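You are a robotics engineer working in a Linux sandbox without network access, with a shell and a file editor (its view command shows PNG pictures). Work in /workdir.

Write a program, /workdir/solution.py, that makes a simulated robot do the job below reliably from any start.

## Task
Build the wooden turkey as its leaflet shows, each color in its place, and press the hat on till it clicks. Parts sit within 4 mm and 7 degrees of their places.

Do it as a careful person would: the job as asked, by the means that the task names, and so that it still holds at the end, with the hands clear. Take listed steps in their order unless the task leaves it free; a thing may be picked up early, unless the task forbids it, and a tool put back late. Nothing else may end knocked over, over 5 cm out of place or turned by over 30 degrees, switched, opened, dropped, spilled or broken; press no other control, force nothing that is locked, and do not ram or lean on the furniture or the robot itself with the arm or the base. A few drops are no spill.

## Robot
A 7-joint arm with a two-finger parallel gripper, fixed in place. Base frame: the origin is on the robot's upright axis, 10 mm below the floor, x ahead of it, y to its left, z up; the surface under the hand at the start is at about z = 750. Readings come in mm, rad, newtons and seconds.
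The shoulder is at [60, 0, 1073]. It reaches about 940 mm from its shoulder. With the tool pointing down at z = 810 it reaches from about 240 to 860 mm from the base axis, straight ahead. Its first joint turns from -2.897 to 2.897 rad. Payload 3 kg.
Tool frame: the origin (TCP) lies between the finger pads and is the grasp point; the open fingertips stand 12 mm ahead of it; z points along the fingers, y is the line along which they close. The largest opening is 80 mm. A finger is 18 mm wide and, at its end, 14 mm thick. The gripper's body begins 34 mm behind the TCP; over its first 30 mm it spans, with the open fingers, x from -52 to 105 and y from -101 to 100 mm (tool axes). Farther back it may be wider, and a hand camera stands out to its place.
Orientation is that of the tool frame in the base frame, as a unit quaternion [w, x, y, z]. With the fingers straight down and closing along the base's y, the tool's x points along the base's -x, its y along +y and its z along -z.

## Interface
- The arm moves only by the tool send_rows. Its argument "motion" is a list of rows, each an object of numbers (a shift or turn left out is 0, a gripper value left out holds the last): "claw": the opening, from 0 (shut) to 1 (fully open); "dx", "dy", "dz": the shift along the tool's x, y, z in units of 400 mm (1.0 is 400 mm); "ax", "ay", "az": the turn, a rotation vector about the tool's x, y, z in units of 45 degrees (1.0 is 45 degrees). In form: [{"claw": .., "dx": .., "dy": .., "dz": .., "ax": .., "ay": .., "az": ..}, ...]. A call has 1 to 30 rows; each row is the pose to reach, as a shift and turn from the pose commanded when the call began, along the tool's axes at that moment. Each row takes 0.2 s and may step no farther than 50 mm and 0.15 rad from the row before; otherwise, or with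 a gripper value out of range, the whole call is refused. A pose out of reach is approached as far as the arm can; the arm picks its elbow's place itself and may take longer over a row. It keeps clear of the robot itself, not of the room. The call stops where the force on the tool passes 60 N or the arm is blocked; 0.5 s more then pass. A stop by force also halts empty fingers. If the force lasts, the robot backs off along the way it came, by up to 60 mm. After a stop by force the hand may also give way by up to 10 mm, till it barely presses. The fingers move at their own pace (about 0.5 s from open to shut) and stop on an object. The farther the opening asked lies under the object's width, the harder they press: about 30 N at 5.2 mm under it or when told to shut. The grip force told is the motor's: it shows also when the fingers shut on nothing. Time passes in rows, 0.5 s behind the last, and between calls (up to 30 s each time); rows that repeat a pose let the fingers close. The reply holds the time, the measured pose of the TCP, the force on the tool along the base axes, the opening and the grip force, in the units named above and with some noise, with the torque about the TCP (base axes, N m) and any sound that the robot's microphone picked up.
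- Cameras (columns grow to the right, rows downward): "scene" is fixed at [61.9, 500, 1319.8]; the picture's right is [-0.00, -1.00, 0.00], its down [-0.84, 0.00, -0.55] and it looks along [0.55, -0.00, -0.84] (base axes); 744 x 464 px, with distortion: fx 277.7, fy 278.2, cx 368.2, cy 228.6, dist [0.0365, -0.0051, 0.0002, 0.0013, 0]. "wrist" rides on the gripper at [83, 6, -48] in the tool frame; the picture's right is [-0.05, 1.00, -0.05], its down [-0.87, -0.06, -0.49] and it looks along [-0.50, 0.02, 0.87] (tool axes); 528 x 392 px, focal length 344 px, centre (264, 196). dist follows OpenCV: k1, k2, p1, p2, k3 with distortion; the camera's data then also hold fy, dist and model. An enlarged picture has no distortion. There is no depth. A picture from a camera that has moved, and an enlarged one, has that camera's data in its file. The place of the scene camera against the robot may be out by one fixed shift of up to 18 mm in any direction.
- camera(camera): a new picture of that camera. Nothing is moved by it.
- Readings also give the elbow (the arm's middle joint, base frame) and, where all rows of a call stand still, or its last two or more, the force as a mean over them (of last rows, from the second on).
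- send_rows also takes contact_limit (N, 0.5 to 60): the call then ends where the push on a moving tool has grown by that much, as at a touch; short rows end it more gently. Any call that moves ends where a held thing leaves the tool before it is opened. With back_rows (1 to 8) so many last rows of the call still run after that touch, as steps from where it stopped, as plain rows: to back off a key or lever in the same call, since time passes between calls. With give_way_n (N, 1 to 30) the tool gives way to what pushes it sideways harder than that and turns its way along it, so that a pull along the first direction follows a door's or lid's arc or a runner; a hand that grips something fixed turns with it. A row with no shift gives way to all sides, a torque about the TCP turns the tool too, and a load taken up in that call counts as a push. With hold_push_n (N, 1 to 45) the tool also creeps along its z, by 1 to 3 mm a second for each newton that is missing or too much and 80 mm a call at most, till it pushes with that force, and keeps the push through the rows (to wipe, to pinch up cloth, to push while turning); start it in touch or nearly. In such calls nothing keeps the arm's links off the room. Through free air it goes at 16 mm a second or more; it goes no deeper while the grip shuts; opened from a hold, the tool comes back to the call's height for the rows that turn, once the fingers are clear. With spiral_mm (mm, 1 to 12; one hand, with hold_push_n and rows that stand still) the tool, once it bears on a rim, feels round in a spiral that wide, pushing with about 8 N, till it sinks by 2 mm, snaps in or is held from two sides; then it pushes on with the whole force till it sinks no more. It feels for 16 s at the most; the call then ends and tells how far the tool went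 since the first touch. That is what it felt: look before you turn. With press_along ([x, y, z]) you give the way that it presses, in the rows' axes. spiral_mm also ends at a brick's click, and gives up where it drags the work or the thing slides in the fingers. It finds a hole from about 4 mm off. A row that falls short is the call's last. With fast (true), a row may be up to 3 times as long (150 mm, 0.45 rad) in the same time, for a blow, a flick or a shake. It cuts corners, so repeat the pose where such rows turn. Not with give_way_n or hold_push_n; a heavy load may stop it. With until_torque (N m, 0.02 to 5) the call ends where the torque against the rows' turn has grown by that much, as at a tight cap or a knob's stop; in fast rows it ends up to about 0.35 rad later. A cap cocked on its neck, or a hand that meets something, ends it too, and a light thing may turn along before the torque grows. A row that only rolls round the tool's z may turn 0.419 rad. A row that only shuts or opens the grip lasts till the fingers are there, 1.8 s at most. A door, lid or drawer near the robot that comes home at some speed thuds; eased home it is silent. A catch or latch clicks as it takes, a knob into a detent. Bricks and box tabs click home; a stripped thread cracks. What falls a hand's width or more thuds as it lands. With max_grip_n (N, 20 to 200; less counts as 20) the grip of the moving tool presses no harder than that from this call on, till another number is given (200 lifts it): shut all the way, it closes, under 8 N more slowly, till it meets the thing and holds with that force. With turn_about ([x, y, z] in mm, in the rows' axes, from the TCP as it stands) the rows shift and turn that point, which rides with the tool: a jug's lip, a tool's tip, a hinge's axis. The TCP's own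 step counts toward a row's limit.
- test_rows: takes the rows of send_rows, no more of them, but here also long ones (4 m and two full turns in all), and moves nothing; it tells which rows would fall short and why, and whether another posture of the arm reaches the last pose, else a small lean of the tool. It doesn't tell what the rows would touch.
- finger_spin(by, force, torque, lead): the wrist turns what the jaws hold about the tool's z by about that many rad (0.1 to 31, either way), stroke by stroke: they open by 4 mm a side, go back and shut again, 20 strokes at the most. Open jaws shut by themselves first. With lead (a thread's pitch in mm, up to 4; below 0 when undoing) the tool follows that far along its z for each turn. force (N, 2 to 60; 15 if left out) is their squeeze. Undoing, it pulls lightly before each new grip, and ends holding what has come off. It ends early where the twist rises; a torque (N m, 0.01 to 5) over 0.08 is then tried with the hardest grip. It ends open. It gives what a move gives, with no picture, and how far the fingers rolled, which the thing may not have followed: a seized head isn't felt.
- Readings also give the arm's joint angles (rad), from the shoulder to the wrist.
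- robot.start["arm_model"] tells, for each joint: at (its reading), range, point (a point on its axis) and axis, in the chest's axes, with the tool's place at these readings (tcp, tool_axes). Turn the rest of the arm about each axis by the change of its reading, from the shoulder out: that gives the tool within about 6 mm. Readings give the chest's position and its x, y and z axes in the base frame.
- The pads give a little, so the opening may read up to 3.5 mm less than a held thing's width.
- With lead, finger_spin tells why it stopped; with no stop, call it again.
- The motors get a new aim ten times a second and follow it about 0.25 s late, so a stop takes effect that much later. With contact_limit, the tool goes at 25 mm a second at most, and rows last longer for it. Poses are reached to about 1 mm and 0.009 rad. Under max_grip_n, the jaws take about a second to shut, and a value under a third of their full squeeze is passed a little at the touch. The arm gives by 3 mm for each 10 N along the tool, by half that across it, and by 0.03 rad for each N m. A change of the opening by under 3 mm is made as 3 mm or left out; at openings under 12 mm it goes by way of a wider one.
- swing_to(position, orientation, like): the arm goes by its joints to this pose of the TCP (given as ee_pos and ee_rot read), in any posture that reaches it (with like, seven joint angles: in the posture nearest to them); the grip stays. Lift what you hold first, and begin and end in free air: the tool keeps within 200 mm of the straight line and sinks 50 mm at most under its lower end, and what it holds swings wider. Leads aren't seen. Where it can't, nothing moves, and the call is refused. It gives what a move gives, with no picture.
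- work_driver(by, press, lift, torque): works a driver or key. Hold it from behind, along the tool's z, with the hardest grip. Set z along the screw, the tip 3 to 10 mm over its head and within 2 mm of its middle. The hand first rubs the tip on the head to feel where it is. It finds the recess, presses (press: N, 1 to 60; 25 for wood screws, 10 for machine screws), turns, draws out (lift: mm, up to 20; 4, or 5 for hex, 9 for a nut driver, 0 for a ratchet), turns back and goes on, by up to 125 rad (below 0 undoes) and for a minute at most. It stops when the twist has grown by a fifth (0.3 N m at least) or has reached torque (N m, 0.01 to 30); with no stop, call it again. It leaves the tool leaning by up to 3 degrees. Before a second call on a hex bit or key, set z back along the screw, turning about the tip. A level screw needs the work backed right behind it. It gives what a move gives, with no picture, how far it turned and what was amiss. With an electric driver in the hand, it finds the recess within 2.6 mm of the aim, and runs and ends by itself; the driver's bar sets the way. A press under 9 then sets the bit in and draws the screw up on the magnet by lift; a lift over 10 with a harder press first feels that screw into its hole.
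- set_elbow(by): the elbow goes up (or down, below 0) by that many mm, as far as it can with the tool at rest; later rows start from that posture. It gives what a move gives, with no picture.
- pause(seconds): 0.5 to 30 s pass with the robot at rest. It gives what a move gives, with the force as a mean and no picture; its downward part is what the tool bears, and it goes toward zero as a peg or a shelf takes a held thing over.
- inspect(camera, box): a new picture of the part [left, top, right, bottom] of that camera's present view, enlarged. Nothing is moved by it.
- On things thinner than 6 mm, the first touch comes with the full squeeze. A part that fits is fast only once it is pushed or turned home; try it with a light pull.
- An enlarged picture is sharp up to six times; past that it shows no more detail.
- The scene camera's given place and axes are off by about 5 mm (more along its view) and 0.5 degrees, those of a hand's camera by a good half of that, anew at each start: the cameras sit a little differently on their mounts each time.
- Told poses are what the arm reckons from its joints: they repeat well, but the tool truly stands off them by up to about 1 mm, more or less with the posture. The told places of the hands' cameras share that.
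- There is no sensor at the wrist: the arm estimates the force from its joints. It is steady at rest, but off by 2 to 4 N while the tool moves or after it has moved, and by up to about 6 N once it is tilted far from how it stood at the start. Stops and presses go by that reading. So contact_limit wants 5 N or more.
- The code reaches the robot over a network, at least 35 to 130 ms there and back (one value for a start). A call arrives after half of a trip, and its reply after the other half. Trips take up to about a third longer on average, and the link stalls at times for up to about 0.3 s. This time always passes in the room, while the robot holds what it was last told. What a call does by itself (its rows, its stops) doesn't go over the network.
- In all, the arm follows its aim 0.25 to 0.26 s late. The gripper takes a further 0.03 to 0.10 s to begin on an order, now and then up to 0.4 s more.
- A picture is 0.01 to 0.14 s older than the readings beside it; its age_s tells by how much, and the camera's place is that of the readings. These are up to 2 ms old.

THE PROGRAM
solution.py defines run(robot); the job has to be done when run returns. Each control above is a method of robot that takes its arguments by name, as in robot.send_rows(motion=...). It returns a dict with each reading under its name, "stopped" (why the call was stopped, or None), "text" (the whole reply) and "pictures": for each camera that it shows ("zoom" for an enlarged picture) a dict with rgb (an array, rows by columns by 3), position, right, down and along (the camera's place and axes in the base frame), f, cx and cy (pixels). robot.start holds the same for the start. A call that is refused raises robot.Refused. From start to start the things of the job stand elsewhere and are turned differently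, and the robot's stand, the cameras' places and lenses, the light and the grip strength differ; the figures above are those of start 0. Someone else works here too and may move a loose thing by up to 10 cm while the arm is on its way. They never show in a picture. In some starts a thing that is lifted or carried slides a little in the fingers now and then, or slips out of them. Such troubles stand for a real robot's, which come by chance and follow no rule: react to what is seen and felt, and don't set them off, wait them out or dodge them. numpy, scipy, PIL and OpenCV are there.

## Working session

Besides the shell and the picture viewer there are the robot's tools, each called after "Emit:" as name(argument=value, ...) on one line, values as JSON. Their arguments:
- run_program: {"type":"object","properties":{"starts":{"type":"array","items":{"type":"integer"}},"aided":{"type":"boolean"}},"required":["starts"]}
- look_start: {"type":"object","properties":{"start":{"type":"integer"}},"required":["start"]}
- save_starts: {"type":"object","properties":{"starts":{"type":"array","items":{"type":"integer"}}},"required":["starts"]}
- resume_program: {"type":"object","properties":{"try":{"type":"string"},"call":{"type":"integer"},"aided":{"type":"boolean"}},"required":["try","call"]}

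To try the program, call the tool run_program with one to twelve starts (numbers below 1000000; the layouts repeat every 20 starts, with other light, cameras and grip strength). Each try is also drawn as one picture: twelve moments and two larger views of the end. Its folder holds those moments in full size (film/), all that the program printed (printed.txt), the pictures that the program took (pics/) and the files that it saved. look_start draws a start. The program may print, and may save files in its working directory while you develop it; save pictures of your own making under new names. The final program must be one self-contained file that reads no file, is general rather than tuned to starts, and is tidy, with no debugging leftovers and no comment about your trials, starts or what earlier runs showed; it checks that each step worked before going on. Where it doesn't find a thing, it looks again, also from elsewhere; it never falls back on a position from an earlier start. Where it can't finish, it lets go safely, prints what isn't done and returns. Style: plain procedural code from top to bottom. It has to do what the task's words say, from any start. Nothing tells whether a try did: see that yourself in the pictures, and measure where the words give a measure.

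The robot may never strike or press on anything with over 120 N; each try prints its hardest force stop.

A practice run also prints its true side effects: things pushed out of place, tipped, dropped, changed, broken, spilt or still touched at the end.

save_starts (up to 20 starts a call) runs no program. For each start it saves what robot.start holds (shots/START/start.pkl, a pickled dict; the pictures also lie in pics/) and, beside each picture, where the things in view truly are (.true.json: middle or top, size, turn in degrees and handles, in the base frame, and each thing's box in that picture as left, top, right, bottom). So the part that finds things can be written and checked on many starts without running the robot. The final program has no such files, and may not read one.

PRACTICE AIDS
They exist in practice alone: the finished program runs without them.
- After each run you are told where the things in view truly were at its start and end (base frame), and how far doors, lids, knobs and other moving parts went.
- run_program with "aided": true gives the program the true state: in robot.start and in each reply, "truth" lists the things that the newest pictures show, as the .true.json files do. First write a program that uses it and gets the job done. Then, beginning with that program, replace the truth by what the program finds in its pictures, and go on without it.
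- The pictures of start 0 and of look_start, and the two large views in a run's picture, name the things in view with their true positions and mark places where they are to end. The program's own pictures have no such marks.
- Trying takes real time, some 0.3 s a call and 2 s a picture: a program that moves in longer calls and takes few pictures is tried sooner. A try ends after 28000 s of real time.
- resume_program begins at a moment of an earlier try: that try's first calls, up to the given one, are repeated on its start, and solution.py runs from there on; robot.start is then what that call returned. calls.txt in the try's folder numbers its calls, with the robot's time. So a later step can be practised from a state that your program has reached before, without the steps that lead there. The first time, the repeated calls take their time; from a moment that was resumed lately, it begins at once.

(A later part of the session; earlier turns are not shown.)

```bash
cd /workdir; cp -r dev/src bak/src_ctx8_start; wc -l dev/src/*; cat dev/build.sh; cat dev/src/1_model.py dev/src/2_fit.py
```

```text
  287 dev/src/1_model.py
  288 dev/src/2_fit.py
  240 dev/src/3_arm.py
  346 dev/src/4_find.py
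  300 dev/src/5_plan.py
  459 dev/src/6_work.py
 1920 total
#!/bin/bash
# build.sh [extra dev file appended]
cd /workdir
cat dev/src/*.py > dev/lib.py
cat dev/lib.py $1 > solution.py
"""Builds the wooden turkey as its leaflet shows.

The kit's parts are known by shape and colour. They are found by fitting their outlines to pictures
of the hand camera, and each grasp is chosen against a model of the hand and of what stands around.
Lengths are in mm and angles in degrees, but for the joints (rad). Poses are 4 x 4 matrices.
"""
import contextlib
import itertools

import cv2
import numpy as np
from scipy.spatial import ConvexHull, cKDTree
from scipy.spatial.transform import Rotation

W = {}  # all that is known about the robot and the table, filled in as the job goes on


# ---------------------------------------------------------------- geometry

def shift(x, y=None, z=None):
    pose = np.eye(4)
    pose[:3, 3] = x if y is None else (x, y, z)
    return pose


def turn(x=0.0, y=0.0, z=0.0):
    pose = np.eye(4)
    pose[:3, :3] = cv2.Rodrigues(np.radians([x, y, z]))[0]
    return pose


def inverse(pose):
    return np.linalg.inv(pose)


def apply(pose, points):
    return np.asarray(points, float) @ pose[:3, :3].T + pose[:3, 3]


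def unit(vectors):
    return vectors / np.maximum(np.linalg.norm(vectors, axis=-1, keepdims=True), 1e-9)


def rotation_vector(pose):
    return Rotation.from_matrix(pose[:3, :3]).as_rotvec()


def heading(vector):
    return np.degrees(np.arctan2(vector[1], vector[0]))


def angle_between(a, b):
    return np.degrees(np.arccos(np.clip(unit(a) @ unit(b), -1, 1)))


def lean(pose):
    return np.degrees(np.arccos(np.clip(pose[2, 2], -1, 1)))


def distance(a, b):
    return np.linalg.norm(a[:3, 3] - b[:3, 3])


# ---------------------------------------------------------------- the kit, at its nominal size

# A tone is log(red / green), log(green / blue) and log brightness, less those of the racks.
TONES = {
    "rack": (0.0, 0.0, 0.0), "white": (0.03, 0.06, 0.44), "black": (0.01, 0.02, -1.0),
    "cream": (0.08, 0.16, 0.14), "pale": (0.21, 0.29, 0.0), "walnut": (0.30, 0.25, -0.43),
    "dark": (0.30, 0.23, -0.72), "brown": (0.36, 0.36, -0.38), "orange": (0.60, 0.58, -0.26),
    "red": (0.75, 0.10, -0.6), "green": (-0.11, 0.34, -0.44), "yellow": (0.27, 0.91, -0.13),
}
RACK_TOP, HOLDER_HEIGHT, PLATE_TOP, TAB, SLOT_DEPTH = 8.0, 14.0, 21.8, 23.7, 22.0
DRUM_RADIUS, DRUM_AXIS = 68.0, 34.0
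ROWS = {"large": (52.0, (-48, -24, 0, 24, 48)), "small": (25.0, (-36, -12, 12, 36)),
        "wing": (-8.1, (-58, 58)), "head": (-8.1, (0,))}
PEGS = ((-86.0, -46.0), (86.0, -46.0))
BALL, BALL_RADIUS, HAT_SEAT = 73.5, 18.0, 91.0
BLADES = {  # (half width, height) up the outline
    "large": ((7, TAB), (17.7, 60), (21.9, 80), (23, 95), (21, 107.5), (14.7, 117), (6, 125), (0, 129)),
    "small": ((7, TAB), (15, 51.6), (17, 65.8), (16.5, 74), (12.8, 81.6), (7.7, 86.6), (0, 90.3)),
    "wing": ((7, TAB), (16.2, 45), (17.9, 54), (16.9, 60), (12.3, 65), (0, 70.5)),
}
RACK = (128.5, 162.5)  # half its size
HOLDERS = ((-87.5, 117.5), (0, 117.5), (87.5, 117.5), (-44, 12), (44, 12))  # on both racks
LAST_HOLDER = ((80, -100), (-76, -98))  # on the right rack, on the left rack
PAGE = shift(0, 0, 1.9) @ turn(x=60)  # the leaflet's page leans back; x runs across it and y up it
TOP_VIEW, TOP_VIEW_SCALE = np.array([100.4, 43.9]), 0.46  # its picture "from above"
KIT = {"large": ("red", "red", "orange", "orange", "yellow"), "small": ("green", "green", "cream", "cream"),
       "head": ("brown",), "wing": ("dark", "dark"), "hat": ("black",), "pumpkin": ("orange", "white")}


def box(xs, ys, zs):
    return np.array(list(itertools.product(xs, ys, zs)), float)


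def lathe(profile, sides=28):
    a = np.linspace(0, 2 * np.pi, sides, endpoint=False)
    return np.vstack([np.c_[r * np.cos(a), r * np.sin(a), np.full(sides, z)] for r, z in profile])


def ball(centre, radius, sides=28):
    a = np.linspace(0, np.pi, sides // 2 + 1)
    return lathe(zip(radius * np.sin(a), radius * np.cos(a)), sides) + centre


def plate_outline():
    a = np.radians(np.linspace(0, 90, 7))
    corner = np.c_[92 + 28 * np.cos(a), 47 + 28 * np.sin(a)]
    return np.vstack([corner, corner[::-1] * (-1, 1), -corner, corner[::-1] * (1, -1)])


def slot_frame(y, angle):
    """Where the end of a tab sits in the body when it is home."""
    return shift(0, y, DRUM_AXIS) @ turn(y=angle) @ shift(0, 0, DRUM_RADIUS - SLOT_DEPTH)


def solids(kind):
    """The convex pieces of a thing, as (tone, corners); "own" is the colour of the single part."""
    tab = ("pale", np.vstack([box((-7, 7), (-3, 3), (3, TAB)), box((-5.2, 5.2), (-1.2, 1.2), (0,))]))
    if kind in BLADES:
        return [("own", np.vstack([box((-w, w), (-3, 3), (z,)) for w, z in BLADES[kind]])), tab]
    if kind == "head":
        hat = [(tone.replace("own", "black"), corners + (0, 0, HAT_SEAT)) for tone, corners in solids("hat")]
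        return [("own", ball((0, 0, BALL), BALL_RADIUS)), ("own", lathe(((12.1, 24.2), (9.6, 59)))), tab,
                ("pale", lathe(((3.05, 91), (3.05, 97.7), (2, 98.8)), 12)),
                ("yellow", apply(shift(0, -17, 71.5) @ turn(x=90), lathe(((5, 0), (0.5, 10.5)), 12))),
                ("red", ball((0, -14.5, 59), 4.5, 12)),
                ("white", ball((-7, -14.5, 78.5), 4.2, 12)), ("white", ball((7, -14.5, 78.5), 4.2, 12)),
                *(hat if W.get("hat is on") else ())]
    if kind == "hat":
        return [("own", lathe(((20, 0), (20, 3)))), ("own", lathe(((12.2, 8), (10.7, 25.7)))),
                ("yellow", lathe(((12.8, 3), (12.4, 8))))]
    if kind == "pumpkin":
        flesh = lathe(((13.3, 0), (17.6, 5), (20, 10), (20.1, 15), (18, 21), (12.8, 26.7)), 32)
        flesh[:, :2] *= np.resize((1, 0.97, 0.94, 0.97), (len(flesh), 1))
        return [("own", flesh), ("dark", lathe(((4, 26.7), (3, 35.7)), 12))]
    if kind == "body":
        a = np.radians(np.arange(-90, 91, 6))
        arc = zip(DRUM_RADIUS * np.sin(a), DRUM_AXIS + DRUM_RADIUS * np.cos(a))
        return [("walnut", np.vstack([box((x,), (-21.9, 64.2), (z, PLATE_TOP)) for x, z in arc])),
                (None, np.vstack([box((x,), (y,), (0, PLATE_TOP)) for x, y in plate_outline()]))]
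    if kind == "peg":
        return [(None, lathe(((3.7, 0), (3.7, 11)), 16))]
    if kind == "holder":
        return [(None, box((-15, 15), (-13, 13), (0, HOLDER_HEIGHT)))]
    if kind == "leaflet":
        return [(None, apply(PAGE, box((-210, 210), (0, 300), (-4, 0))))]
    return [("rack", box((-1, 1), (-1, 1), (0, 1)) * (*RACK, RACK_TOP))]


def patch_marks(corners, pose, spacing):
    """Marks round a dark patch, whose corners run anticlockwise in the xy plane of a pose."""
    found = []
    corners = np.c_[corners, np.zeros(len(corners))]
    for a, b in zip(corners, np.roll(corners, -1, 0)):
        count = max(1, round(np.linalg.norm(b - a) / spacing))
        inward = pose[:3, :3] @ np.cross((0, 0, 1), unit(b - a))
        found += [(*apply(pose, a + (b - a) * (i + 0.5) / count), *inward, *pose[:3, 2], -9, 9)
                  for i in range(count)]
    return found


def marks(kind):
    """Points on a thing's surface where light meets dark. Each has its place, the way to the dark
    side, the surface's normal, and the range of slopes, toward the dark side, that it is seen from."""
    found = []
    if kind == "holder":
        found += patch_marks(((7.4, 3.4), (-7.4, 3.4), (-7.4, -3.4), (7.4, -3.4)),
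                             shift(0, 0, HOLDER_HEIGHT), 1.5)
    if kind == "leaflet":
        first_step = ((-176.6, 210), (-132, 203), (-121.9, 216.4), (-123.1, 225.9), (-130.5, 237),
                      (-141.6, 243.4), (-152.7, 243.4), (-163.9, 237), (-175.6, 222.1))
        drum = np.array(((68, 64.2), (-68, 64.2), (-68, -21.9), (68, -21.9)))
        for patch in (first_step, TOP_VIEW + TOP_VIEW_SCALE * plate_outline(), TOP_VIEW + TOP_VIEW_SCALE * drum):
            found += patch_marks(patch, PAGE, 6)
    if kind == "body":
        across = np.array([0.0, 1.0, 0.0])
        for y, angles in (ROWS["large"], ROWS["small"], (ROWS["head"][0], (-58, 0, 58))):
            ends = (-86, *angles, 86)
            for a, b in zip(ends, ends[1:]):
                for angle, side in itertools.product(np.linspace(a + 9.5, b - 9.5, (b - a) // 7), (-1, 1)):
                    frame = slot_frame(y, angle)
                    found.append((*apply(frame, (0, 3.35 * side, SLOT_DEPTH)), *across * side, *frame[:3, 2], -9, 9))
            for angle, side, off in itertools.product(angles, (-1, 1), (-1.4, 0, 1.4)):
                frame = slot_frame(y, angle)
                ways = (*frame[:3, 0] * -side, *frame[:3, 2])
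                found.append((*apply(frame, (8.65 * side, off, SLOT_DEPTH - 0.5)), *ways, -9, -0.9))
                found.append((*apply(frame, (7.33 * side, off * 0.6, SLOT_DEPTH - 2.8)), *ways, -0.45, 9))
    return np.array(found, float).reshape(-1, 11)


def skin(corners, spacing):
    """Points all over the hull of some corners."""
    points = [corners]
    for a, b, c in corners[ConvexHull(corners).simplices]:
        n = int(max(np.linalg.norm(a - b), np.linalg.norm(b - c), np.linalg.norm(c - a)) / spacing * 1.5) + 1
        i, j = np.triu_indices(n + 1)
        points.append(a + np.outer(j, b - a) / n + np.outer(i, c - b) / n)
    points = np.vstack(points)
    return points[np.unique(np.round(points / spacing), axis=0, return_index=True)[1]]


def faces_of(corners):
    """Planes round some corners, as rows of outward normal and offset. Round things get fewer."""
    faces = np.unique(np.round(ConvexHull(corners).equations, 4), axis=0)
    if len(faces) > 90:
        ways = np.unique(np.round(ball((0, 0, 0), 1, 16), 4), axis=0)
        faces = np.c_[ways, -(corners @ ways.T).max(0)]
    return faces


def scale_of(kind):
    """Kits come a little larger or smaller; the leaflet is a sheet of A3."""
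    return 1.0 if kind == "leaflet" else W["scale"]


def shape(kind):
    """A kind of thing at the size that it has here."""
    if kind not in W["shapes"]:
        pieces = []
        for tone, corners in solids(kind):
            corners = corners[ConvexHull(corners).vertices] * scale_of(kind)
            pieces.append((tone, corners, faces_of(corners)))
        spots = marks(kind)
        spots[:, :3] *= scale_of(kind)
        corners = np.vstack([piece[1] for piece in pieces])
        middle = (corners.min(0) + corners.max(0)) / 2
        radius = np.linalg.norm(corners - middle, axis=1).max()
        cloud = np.vstack([skin(piece[1], max(3.5, radius / 26)) for piece in pieces])
        W["shapes"][kind] = {"pieces": pieces, "marks": spots, "corners": corners, "middle": middle,
                             "radius": radius, "cloud": cloud}
    return W["shapes"][kind]


def sized(pose):
    """A nominal pose within a thing, at the kit's size."""
    return shift(pose[:3, 3] * (W["scale"] - 1)) @ pose


def new_thing(kind, colour=None, base=None, within=None):
    thing = {"kind": kind, "colour": colour, "pose": None, "base": base, "within": within, "seat": None}
    W["things"].append(thing)
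    return thing


def name_of(thing):
    return " ".join(word for word in (thing["colour"], thing["kind"]) if word)


def middle_of(thing):
    return apply(thing["pose"], shape(thing["kind"])["middle"])


def corners_of(thing):
    return apply(thing["pose"], shape(thing["kind"])["corners"])


def room_of(thing, margin):
    return ball(middle_of(thing), shape(thing["kind"])["radius"] + margin, 8)


def cloud_of(thing):
    return apply(thing["pose"], shape(thing["kind"])["cloud"])


def known_things(*left_out):
    """All things whose pose is known. Those that ride on another are first brought along with it."""
    for thing in W["things"]:
        if thing["base"]:
            thing["pose"] = None if thing["base"]["pose"] is None else thing["base"]["pose"] @ thing["within"]
    return [t for t in W["things"] if t["pose"] is not None and not any(t is other for other in left_out)]


def of_kind(*kinds):
    return [thing for thing in known_things() if thing["kind"] in kinds]


def ground(points):
    """The height of the table, or of the rack or the body's plate, under some points."""
    heights = np.full(np.shape(points)[:-1], W["table"])
    for thing in of_kind("rack", "body"):
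        half, top = (RACK, RACK_TOP) if thing["kind"] == "rack" else (plate_outline().max(0), PLATE_TOP)
        inside = (np.abs(apply(inverse(thing["pose"]), points)[..., :2]) / W["scale"] < half).all(-1)
        heights = np.where(inside, W["table"] + top * W["scale"], heights)
    return heights


# ---------------------------------------------------------------- fitting things to pictures

FINGER = np.vstack([box((-9.5, 9.5), (-0.3, 15), (12.5,)), box((-11, 11), (-0.3, 27), (-40, -24))])
FINGER_FACES = faces_of(FINGER)


def picture_from(raw, fixed=False):
    """A picture with what the hand did just then. Those of the fixed camera get the hand camera's colours."""
    told = shift(raw["position"])
    told[:3, :3] = Rotation.from_matrix(np.array([raw["right"], raw["down"], raw["along"]]).T).as_matrix()
    rgb = np.clip(np.asarray(raw["rgb"]) * (W["scene gain"] if fixed else 1), 0, 255).astype(np.uint8)
    return {"rgb": rgb, "told": told, "f": raw["f"], "centre": np.array([raw["cx"] - 0.5, raw["cy"] - 0.5]),
            "fixed": fixed, "maps": {}, "tool": W["tool"], "load": [dict(W["held"])] if W["held"] else [],
            "fingers": [W["tool"] @ turn(z=side) @ shift(0, W["opening"] / 2, 0) for side in (0, 180)]}


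def eye(picture):
    return picture["told"] if picture["fixed"] else picture["told"] @ W["mount"]


def project(picture, points, camera=None):
    camera = eye(picture) if camera is None else camera
    local = (points - camera[:3, 3]) @ camera[:3, :3]
    return local[..., :2] / np.maximum(local[..., 2:], 5.0) * picture["f"] + picture["centre"]


def pixels_per_mm(picture, point):
    return picture["f"] / np.linalg.norm(point - eye(picture)[:3, 3])


def in_frame(picture, pixels, margin=3):
    size = np.array(picture["rgb"].shape[1::-1])
    return np.all((pixels >= margin) & (pixels <= size - 1 - margin), axis=-1)


def sample(image, pixels):
    grid = pixels.reshape(len(pixels), -1, 2).astype(np.float32)
    values = cv2.remap(image, grid, None, cv2.INTER_LINEAR, borderMode=cv2.BORDER_REPLICATE)
    return values.reshape(pixels.shape[:-1] + image.shape[2:])


def tone_of(rgb):
    logs = np.log(np.asarray(rgb, np.float32) + 8)
    return np.stack([logs[..., 0] - logs[..., 1], logs[..., 1] - logs[..., 2], logs.mean(-1)], -1)


def likeness(tones, name):
    """How well measured tones agree with that of a colour or a part, from 0 to 1. Shade is allowed for."""
    colour = name.split()[0]
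    wanted = np.array(W["tones"].get(name, TONES[colour]))
    strength, along = np.hypot(*wanted[:2]), unit(wanted[:2] + 1e-6)
    grain = 0.085 if colour == "black" else 0.038
    off = tones - (W["neutral"] + wanted).astype(np.float32)
    error = ((off[..., 0] * along[0] + off[..., 1] * along[1]) / (grain + 0.26 * strength)) ** 2
    error += ((off[..., 0] * along[1] - off[..., 1] * along[0]) / (grain + 0.12 * strength)) ** 2
    error += (off[..., 2] / (0.35 if colour in ("white", "black") else 0.55)) ** 2
    return np.exp(-error / 2).astype(np.float32)


def tone_map(picture, name):
    """A picture's likeness to a tone; for "mark", its brightness."""
    if name not in picture["maps"]:
        tones = tone_of(cv2.GaussianBlur(picture["rgb"].astype(np.float32), (0, 0), 0.9))
        picture["maps"][name] = tones[..., 2] / 0.4 if name == "mark" else likeness(tones, name)
    return picture["maps"][name]


def blockers(picture, things):
    """The convex pieces that may hide something in a picture: (tone, faces, pose, middle, radius)."""
    found = [(None, FINGER_FACES, pose, apply(pose, (0, 12, -14)), 34) for pose in picture["fingers"]]
    if picture["fixed"]:
        found += [(None, faces, picture["tool"], picture["tool"][:3, 3], 300) for _, faces in W["hand"]]
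    for thing in (*things, *picture["load"]):
        model = shape(thing["kind"])
        found += [(name_of(thing) if tone == "own" else None, faces, thing["pose"], middle_of(thing),
                   model["radius"]) for tone, _, faces in model["pieces"]]
    return found


def crosses(faces, pose, start, ends, beyond):
    """Which sight lines meet a convex piece: before their ends, or anywhere where beyond is set."""
    origin = (start - pose[:3, 3]) @ pose[:3, :3]
    rate = ((ends - start) @ pose[:3, :3]) @ faces[:, :3].T
    where = -(faces[:, :3] @ origin + faces[:, 3] + 0.2) / np.where(np.abs(rate) < 1e-9, 1e-9, rate)
    enters = np.where(rate < 0, where, 0).max(1, initial=0)
    leaves = np.where(rate >= 0, where, np.inf).min(1, initial=np.inf)
    return (enters < leaves) & ((enters < 1) | beyond)


def hidden(picture, points, pieces, tones):
    start = eye(picture)[:3, 3]
    rays = unit(points - start)
    result = np.zeros(len(points), bool)
    for tone, faces, pose, middle, radius in pieces:
        to_middle = middle - start
        near = np.flatnonzero(to_middle @ to_middle - (rays @ to_middle) ** 2 < radius ** 2)
        if len(near):
            result[near] |= crosses(faces, pose, start, points[near], tones[near] == tone)
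    return result


def outline(thing, picture, count, others):
    """Points on the edges of a thing that a picture should show, their outward normals in the
    picture, and the tones on their inner sides."""
    model, pose, start = shape(thing["kind"]), thing["pose"], eye(picture)[:3, 3]
    spacing = max(2.0, 5 * model["radius"] * pixels_per_mm(picture, middle_of(thing)) / count)
    names = [name_of(thing) if piece[0] == "own" else piece[0] for piece in model["pieces"]]
    spots = model["marks"]
    place, dark, normal = apply(pose, spots[:, :3]), spots[:, 3:6] @ pose[:3, :3].T, spots[:, 6:9] @ pose[:3, :3].T
    view = unit(start - place)
    facing, slope = (view * normal).sum(1), (view * dark).sum(1)
    seen = (facing > 0.35) & (slope > spots[:, 9] * facing) & (slope < spots[:, 10] * facing)
    along = unit(project(picture, place + np.cross(normal, dark)) - project(picture, place))
    points, normals, owners = [place[seen]], [(along[:, ::-1] * (-1, 1))[seen]], [np.full(seen.sum(), -1)]
    for index, (tone, corners, _) in enumerate(model["pieces"]):
        if tone is None:
            continue
        corners = apply(pose, corners)
        pixels = project(picture, corners)
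        ring = cv2.convexHull(pixels.astype(np.float32), returnPoints=False)[:, 0]
        after = np.roll(ring, -1)
        sides = pixels[after] - pixels[ring]
        lengths = np.linalg.norm(sides, axis=1)
        ends = np.cumsum(lengths)
        at = np.arange(spacing / 2, ends[-1], spacing)[:4 * count]
        side = np.searchsorted(ends, at)
        share = ((ends[side] - at) / lengths[side])[:, None]
        points.append(corners[ring[side]] * share + corners[after[side]] * (1 - share))
        normals.append(unit(sides[side])[:, ::-1] * (1, -1))
        owners.append(np.full(len(at), index))
    points, normals, owners = np.vstack(points), np.vstack(normals), np.concatenate(owners)
    tones = np.array([str(name) for name in names] + ["mark"])[owners]
    keep = in_frame(picture, project(picture, points)) & ~hidden(picture, points, others, tones)
    for index, (_, _, faces) in enumerate(model["pieces"]):
        rest = np.flatnonzero(keep & (owners != index) & (owners >= 0))
        keep[rest] = ~crosses(faces, pose, start, points[rest], tones[rest] == names[index])
    return points[keep], normals[keep], tones[keep]


def search(thing, pictures, poses, reach=0.0, step=2.5, probe=2.0, others=()):
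    """Tries poses, each shifted over a grid: a level one, or one across the fixed camera's view.
    Returns (score, pose) for each, the best first."""
    line = np.arange(-round(reach / step), round(reach / step) + 1) * step
    shifts = box(line, line, (0,))
    if any(picture["fixed"] for picture in pictures):
        shifts = shifts @ eye(pictures[0])[:3, :3].T
    screens = [blockers(picture, others) for picture in pictures]
    results = []
    for pose in poses:
        total, count = np.zeros(len(shifts)), 0
        for picture, screen in zip(pictures, screens):
            points, normals, tones = outline(dict(thing, pose=pose), picture, 60, screen)
            trimmings = (tones != name_of(thing)).sum() if thing["colour"] else 0
            count += len(points) - 0.6 * trimmings
            for tone in set(tones):
                chosen = tones == tone
                pixels = project(picture, points[chosen] + shifts[:, None])
                reach_out = normals[chosen] * max(1.5, probe * pixels_per_mm(picture, pose[:3, 3]))
                image = tone_map(picture, tone)
                total += np.clip(sample(image, pixels - reach_out) - sample(image, pixels + reach_out), -1, 1).sum(1)
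        results.append((total.max() / (count + 10), shift(shifts[total.argmax()]) @ pose))
    return sorted(results, key=lambda result: -result[0])


def find_edges(picture, points, normals, tones, reach):
    """Looks across each outline point for the likeliest edge. Returns its pixel and a weight."""
    pixels = project(picture, points)
    half = int(np.clip(reach * pixels_per_mm(picture, points.mean(0)), 2.5, 40) * 2)
    offsets = np.arange(-half - 6, half + 7) / 2
    grid = pixels[:, None] + normals[:, None] * offsets[:, None]
    along = normals[:, None, ::-1] * (1, -1)
    image = cv2.GaussianBlur(picture["rgb"].astype(np.float32), (0, 0), 0.7)
    strip = sum(sample(image, grid + along * k) for k in (-1.5, 0, 1.5)) / 3

    def part(by):
        return strip[:, 6 + by:len(offsets) - 6 + by]

    change = (part(-2) + part(-1) - part(1) - part(2)) / np.sqrt(part(0).mean(2, keepdims=True) + 20)
    grey = change.mean(2)
    strength = np.sqrt(grey ** 2 + 4 * change.var(2))
    inner, outer = tone_of((part(-3) + part(-5)) / 2), tone_of((part(3) + part(5)) / 2)
    belief = np.zeros_like(grey)
    for tone in set(tones):
        rows = tones == tone
        if tone == "mark":
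            strength[rows] = np.maximum(grey[rows], 0)
            belief[rows] = np.clip((inner[rows] - outer[rows])[..., 2] / 0.3, 0, 2) ** 0.5
        else:
            belief[rows] = (0.1 + likeness(inner[rows], tone) ** 0.5) * (1.2 - likeness(outer[rows], tone))
    peak = (strength[:, 1:-1] >= strength[:, :-2]) & (strength[:, 1:-1] > strength[:, 2:])
    merit = (np.sqrt(strength) * belief * np.exp(-2 * (offsets[6:-6] / half) ** 2))[:, 1:-1] * peak
    rows, best = np.arange(len(points)), merit.argmax(1) + 1
    before, top, after = (strength[rows, best + k] for k in (-1, 0, 1))
    fine = np.clip((before - after) / np.minimum(2 * (before - 2 * top + after), -1e-6), -0.5, 0.5)
    weight = np.clip(top / 1.5 - 0.4, 0, 1) * np.clip(belief[rows, best] / 0.4, 0, 1) * (merit.max(1) > 0)
    return pixels + normals * (offsets[best + 6] + fine / 2)[:, None], weight


def match(thing, pictures, reach, others):
    """For each picture: outline points, their normals, the edges found and their weights."""
    matches = []
    for picture in pictures:
        points, normals, tones = outline(thing, picture, 160, blockers(picture, others))
        if len(points) > 3:
            matches.append((picture, points, normals, *find_edges(picture, points, normals, tones, reach)))
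    return matches


def misfit(matches, motion, mount, fixed_mount=np.eye(4)):
    """How far the edges lie from the moved outline, in units of what a picture can tell."""
    errors = []
    for picture, points, normals, edges, _ in matches:
        pixels = project(picture, apply(motion, points), picture["told"] @ (fixed_mount if picture["fixed"] else mount))
        errors.append(((pixels - edges) * normals).sum(1) / (0.45 + 0.2 * pixels_per_mm(picture, points[0])))
    return np.concatenate(errors)


def solve(errors_of, values, spread, weights, width):
    """Robust least squares for values that are expected to lie within spread of zero."""
    errors = errors_of(values)
    slopes = np.stack([(errors_of(values + 0.01 * e) - errors) / 0.01 for e in np.eye(len(values))], 1)
    prior, step = 1 / np.square(spread, dtype=float), np.zeros(len(values))
    for limit in width * np.array([3, 2, 1.5, 1, 1, 1]):
        trust = weights / (1 + ((errors + slopes @ step) / limit) ** 2) ** 2 / 4
        step = -np.linalg.solve((slopes.T * trust) @ slopes + np.diag(prior),
                                (slopes.T * trust) @ errors + prior * values)
    return values + step


def nudge(values):
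    return shift(values[:3]) @ turn(*values[3:6])


def refine(thing, pictures, spread, others=(), frame=None, reaches=(4, 3, 2, 1.2)):
    """Fits a thing's pose to its edges. spread tells how far it may shift along and turn about the
    axes of frame. Returns the pose and the share of the outline that the pictures bear out."""
    frame = shift(middle_of(thing)) if frame is None else frame
    within = inverse(frame) @ thing["pose"]
    values, share = np.zeros(6), 0.0
    for reach in reaches:
        pose = frame @ nudge(values) @ within
        matches = match(dict(thing, pose=pose), pictures, reach, others)
        if not matches:
            return thing["pose"], 0.0
        weights, back = np.concatenate([m[4] for m in matches]), within @ inverse(pose)

        def errors_of(v):
            return misfit(matches, frame @ nudge(v) @ back, W["mount"])

        values = solve(errors_of, values, spread, weights, 1 + reach)
        share = weights[np.abs(errors_of(values)) < 2].sum() / (len(weights) + 5)
    return frame @ nudge(values) @ within, share


def calibrate(body, pictures):
    """Finds, from views of the body, its pose, the kit's size and how the camera sits on the hand."""
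    values, first, mount, scale = np.zeros(11), body["pose"], W["mount"], W["scale"]

    def placed(v):
        return first @ shift(v[6:9]) @ turn(z=v[9])

    def growth(v):
        return np.diag([1 + v[10] / 100] * 3 + [1])

    share = 0.0
    for reach in (3, 3, 2, 1.5, 1):
        matches = []
        for picture in pictures:
            own = body["pose"]
            if reach > 2:
                own = search(body, [picture], [own @ turn(z=a) for a in (-3, 0, 3)], 14, 1.4, 1.2)[0][1]
                own = refine(dict(body, pose=own), [picture], (9, 9, 9, 1, 1, 3), reaches=(3, 2, 2))[0]
            matches += [(picture, apply(body["pose"] @ inverse(own), points), *rest)
                        for _, points, *rest in match(dict(body, pose=own), [picture], min(reach, 2), ())]
        if not matches:
            return 0.0
        weights, back = np.concatenate([m[4] for m in matches]), inverse(body["pose"] @ growth(values))

        def errors_of(v):
            return misfit(matches, placed(v) @ growth(v) @ back, mount @ nudge(v))

        values = solve(errors_of, values, (3, 3, 6, 0.4, 0.4, 0.4, 20, 20, 20, 5, 4), weights, 15 if reach > 2 else 3)
        share = weights[np.abs(errors_of(values)) < 2.5].sum() / len(weights)
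        body["pose"] = placed(values)
        W.update(mount=mount @ nudge(values), scale=scale * growth(values)[0, 0], shapes={})
    return share
```

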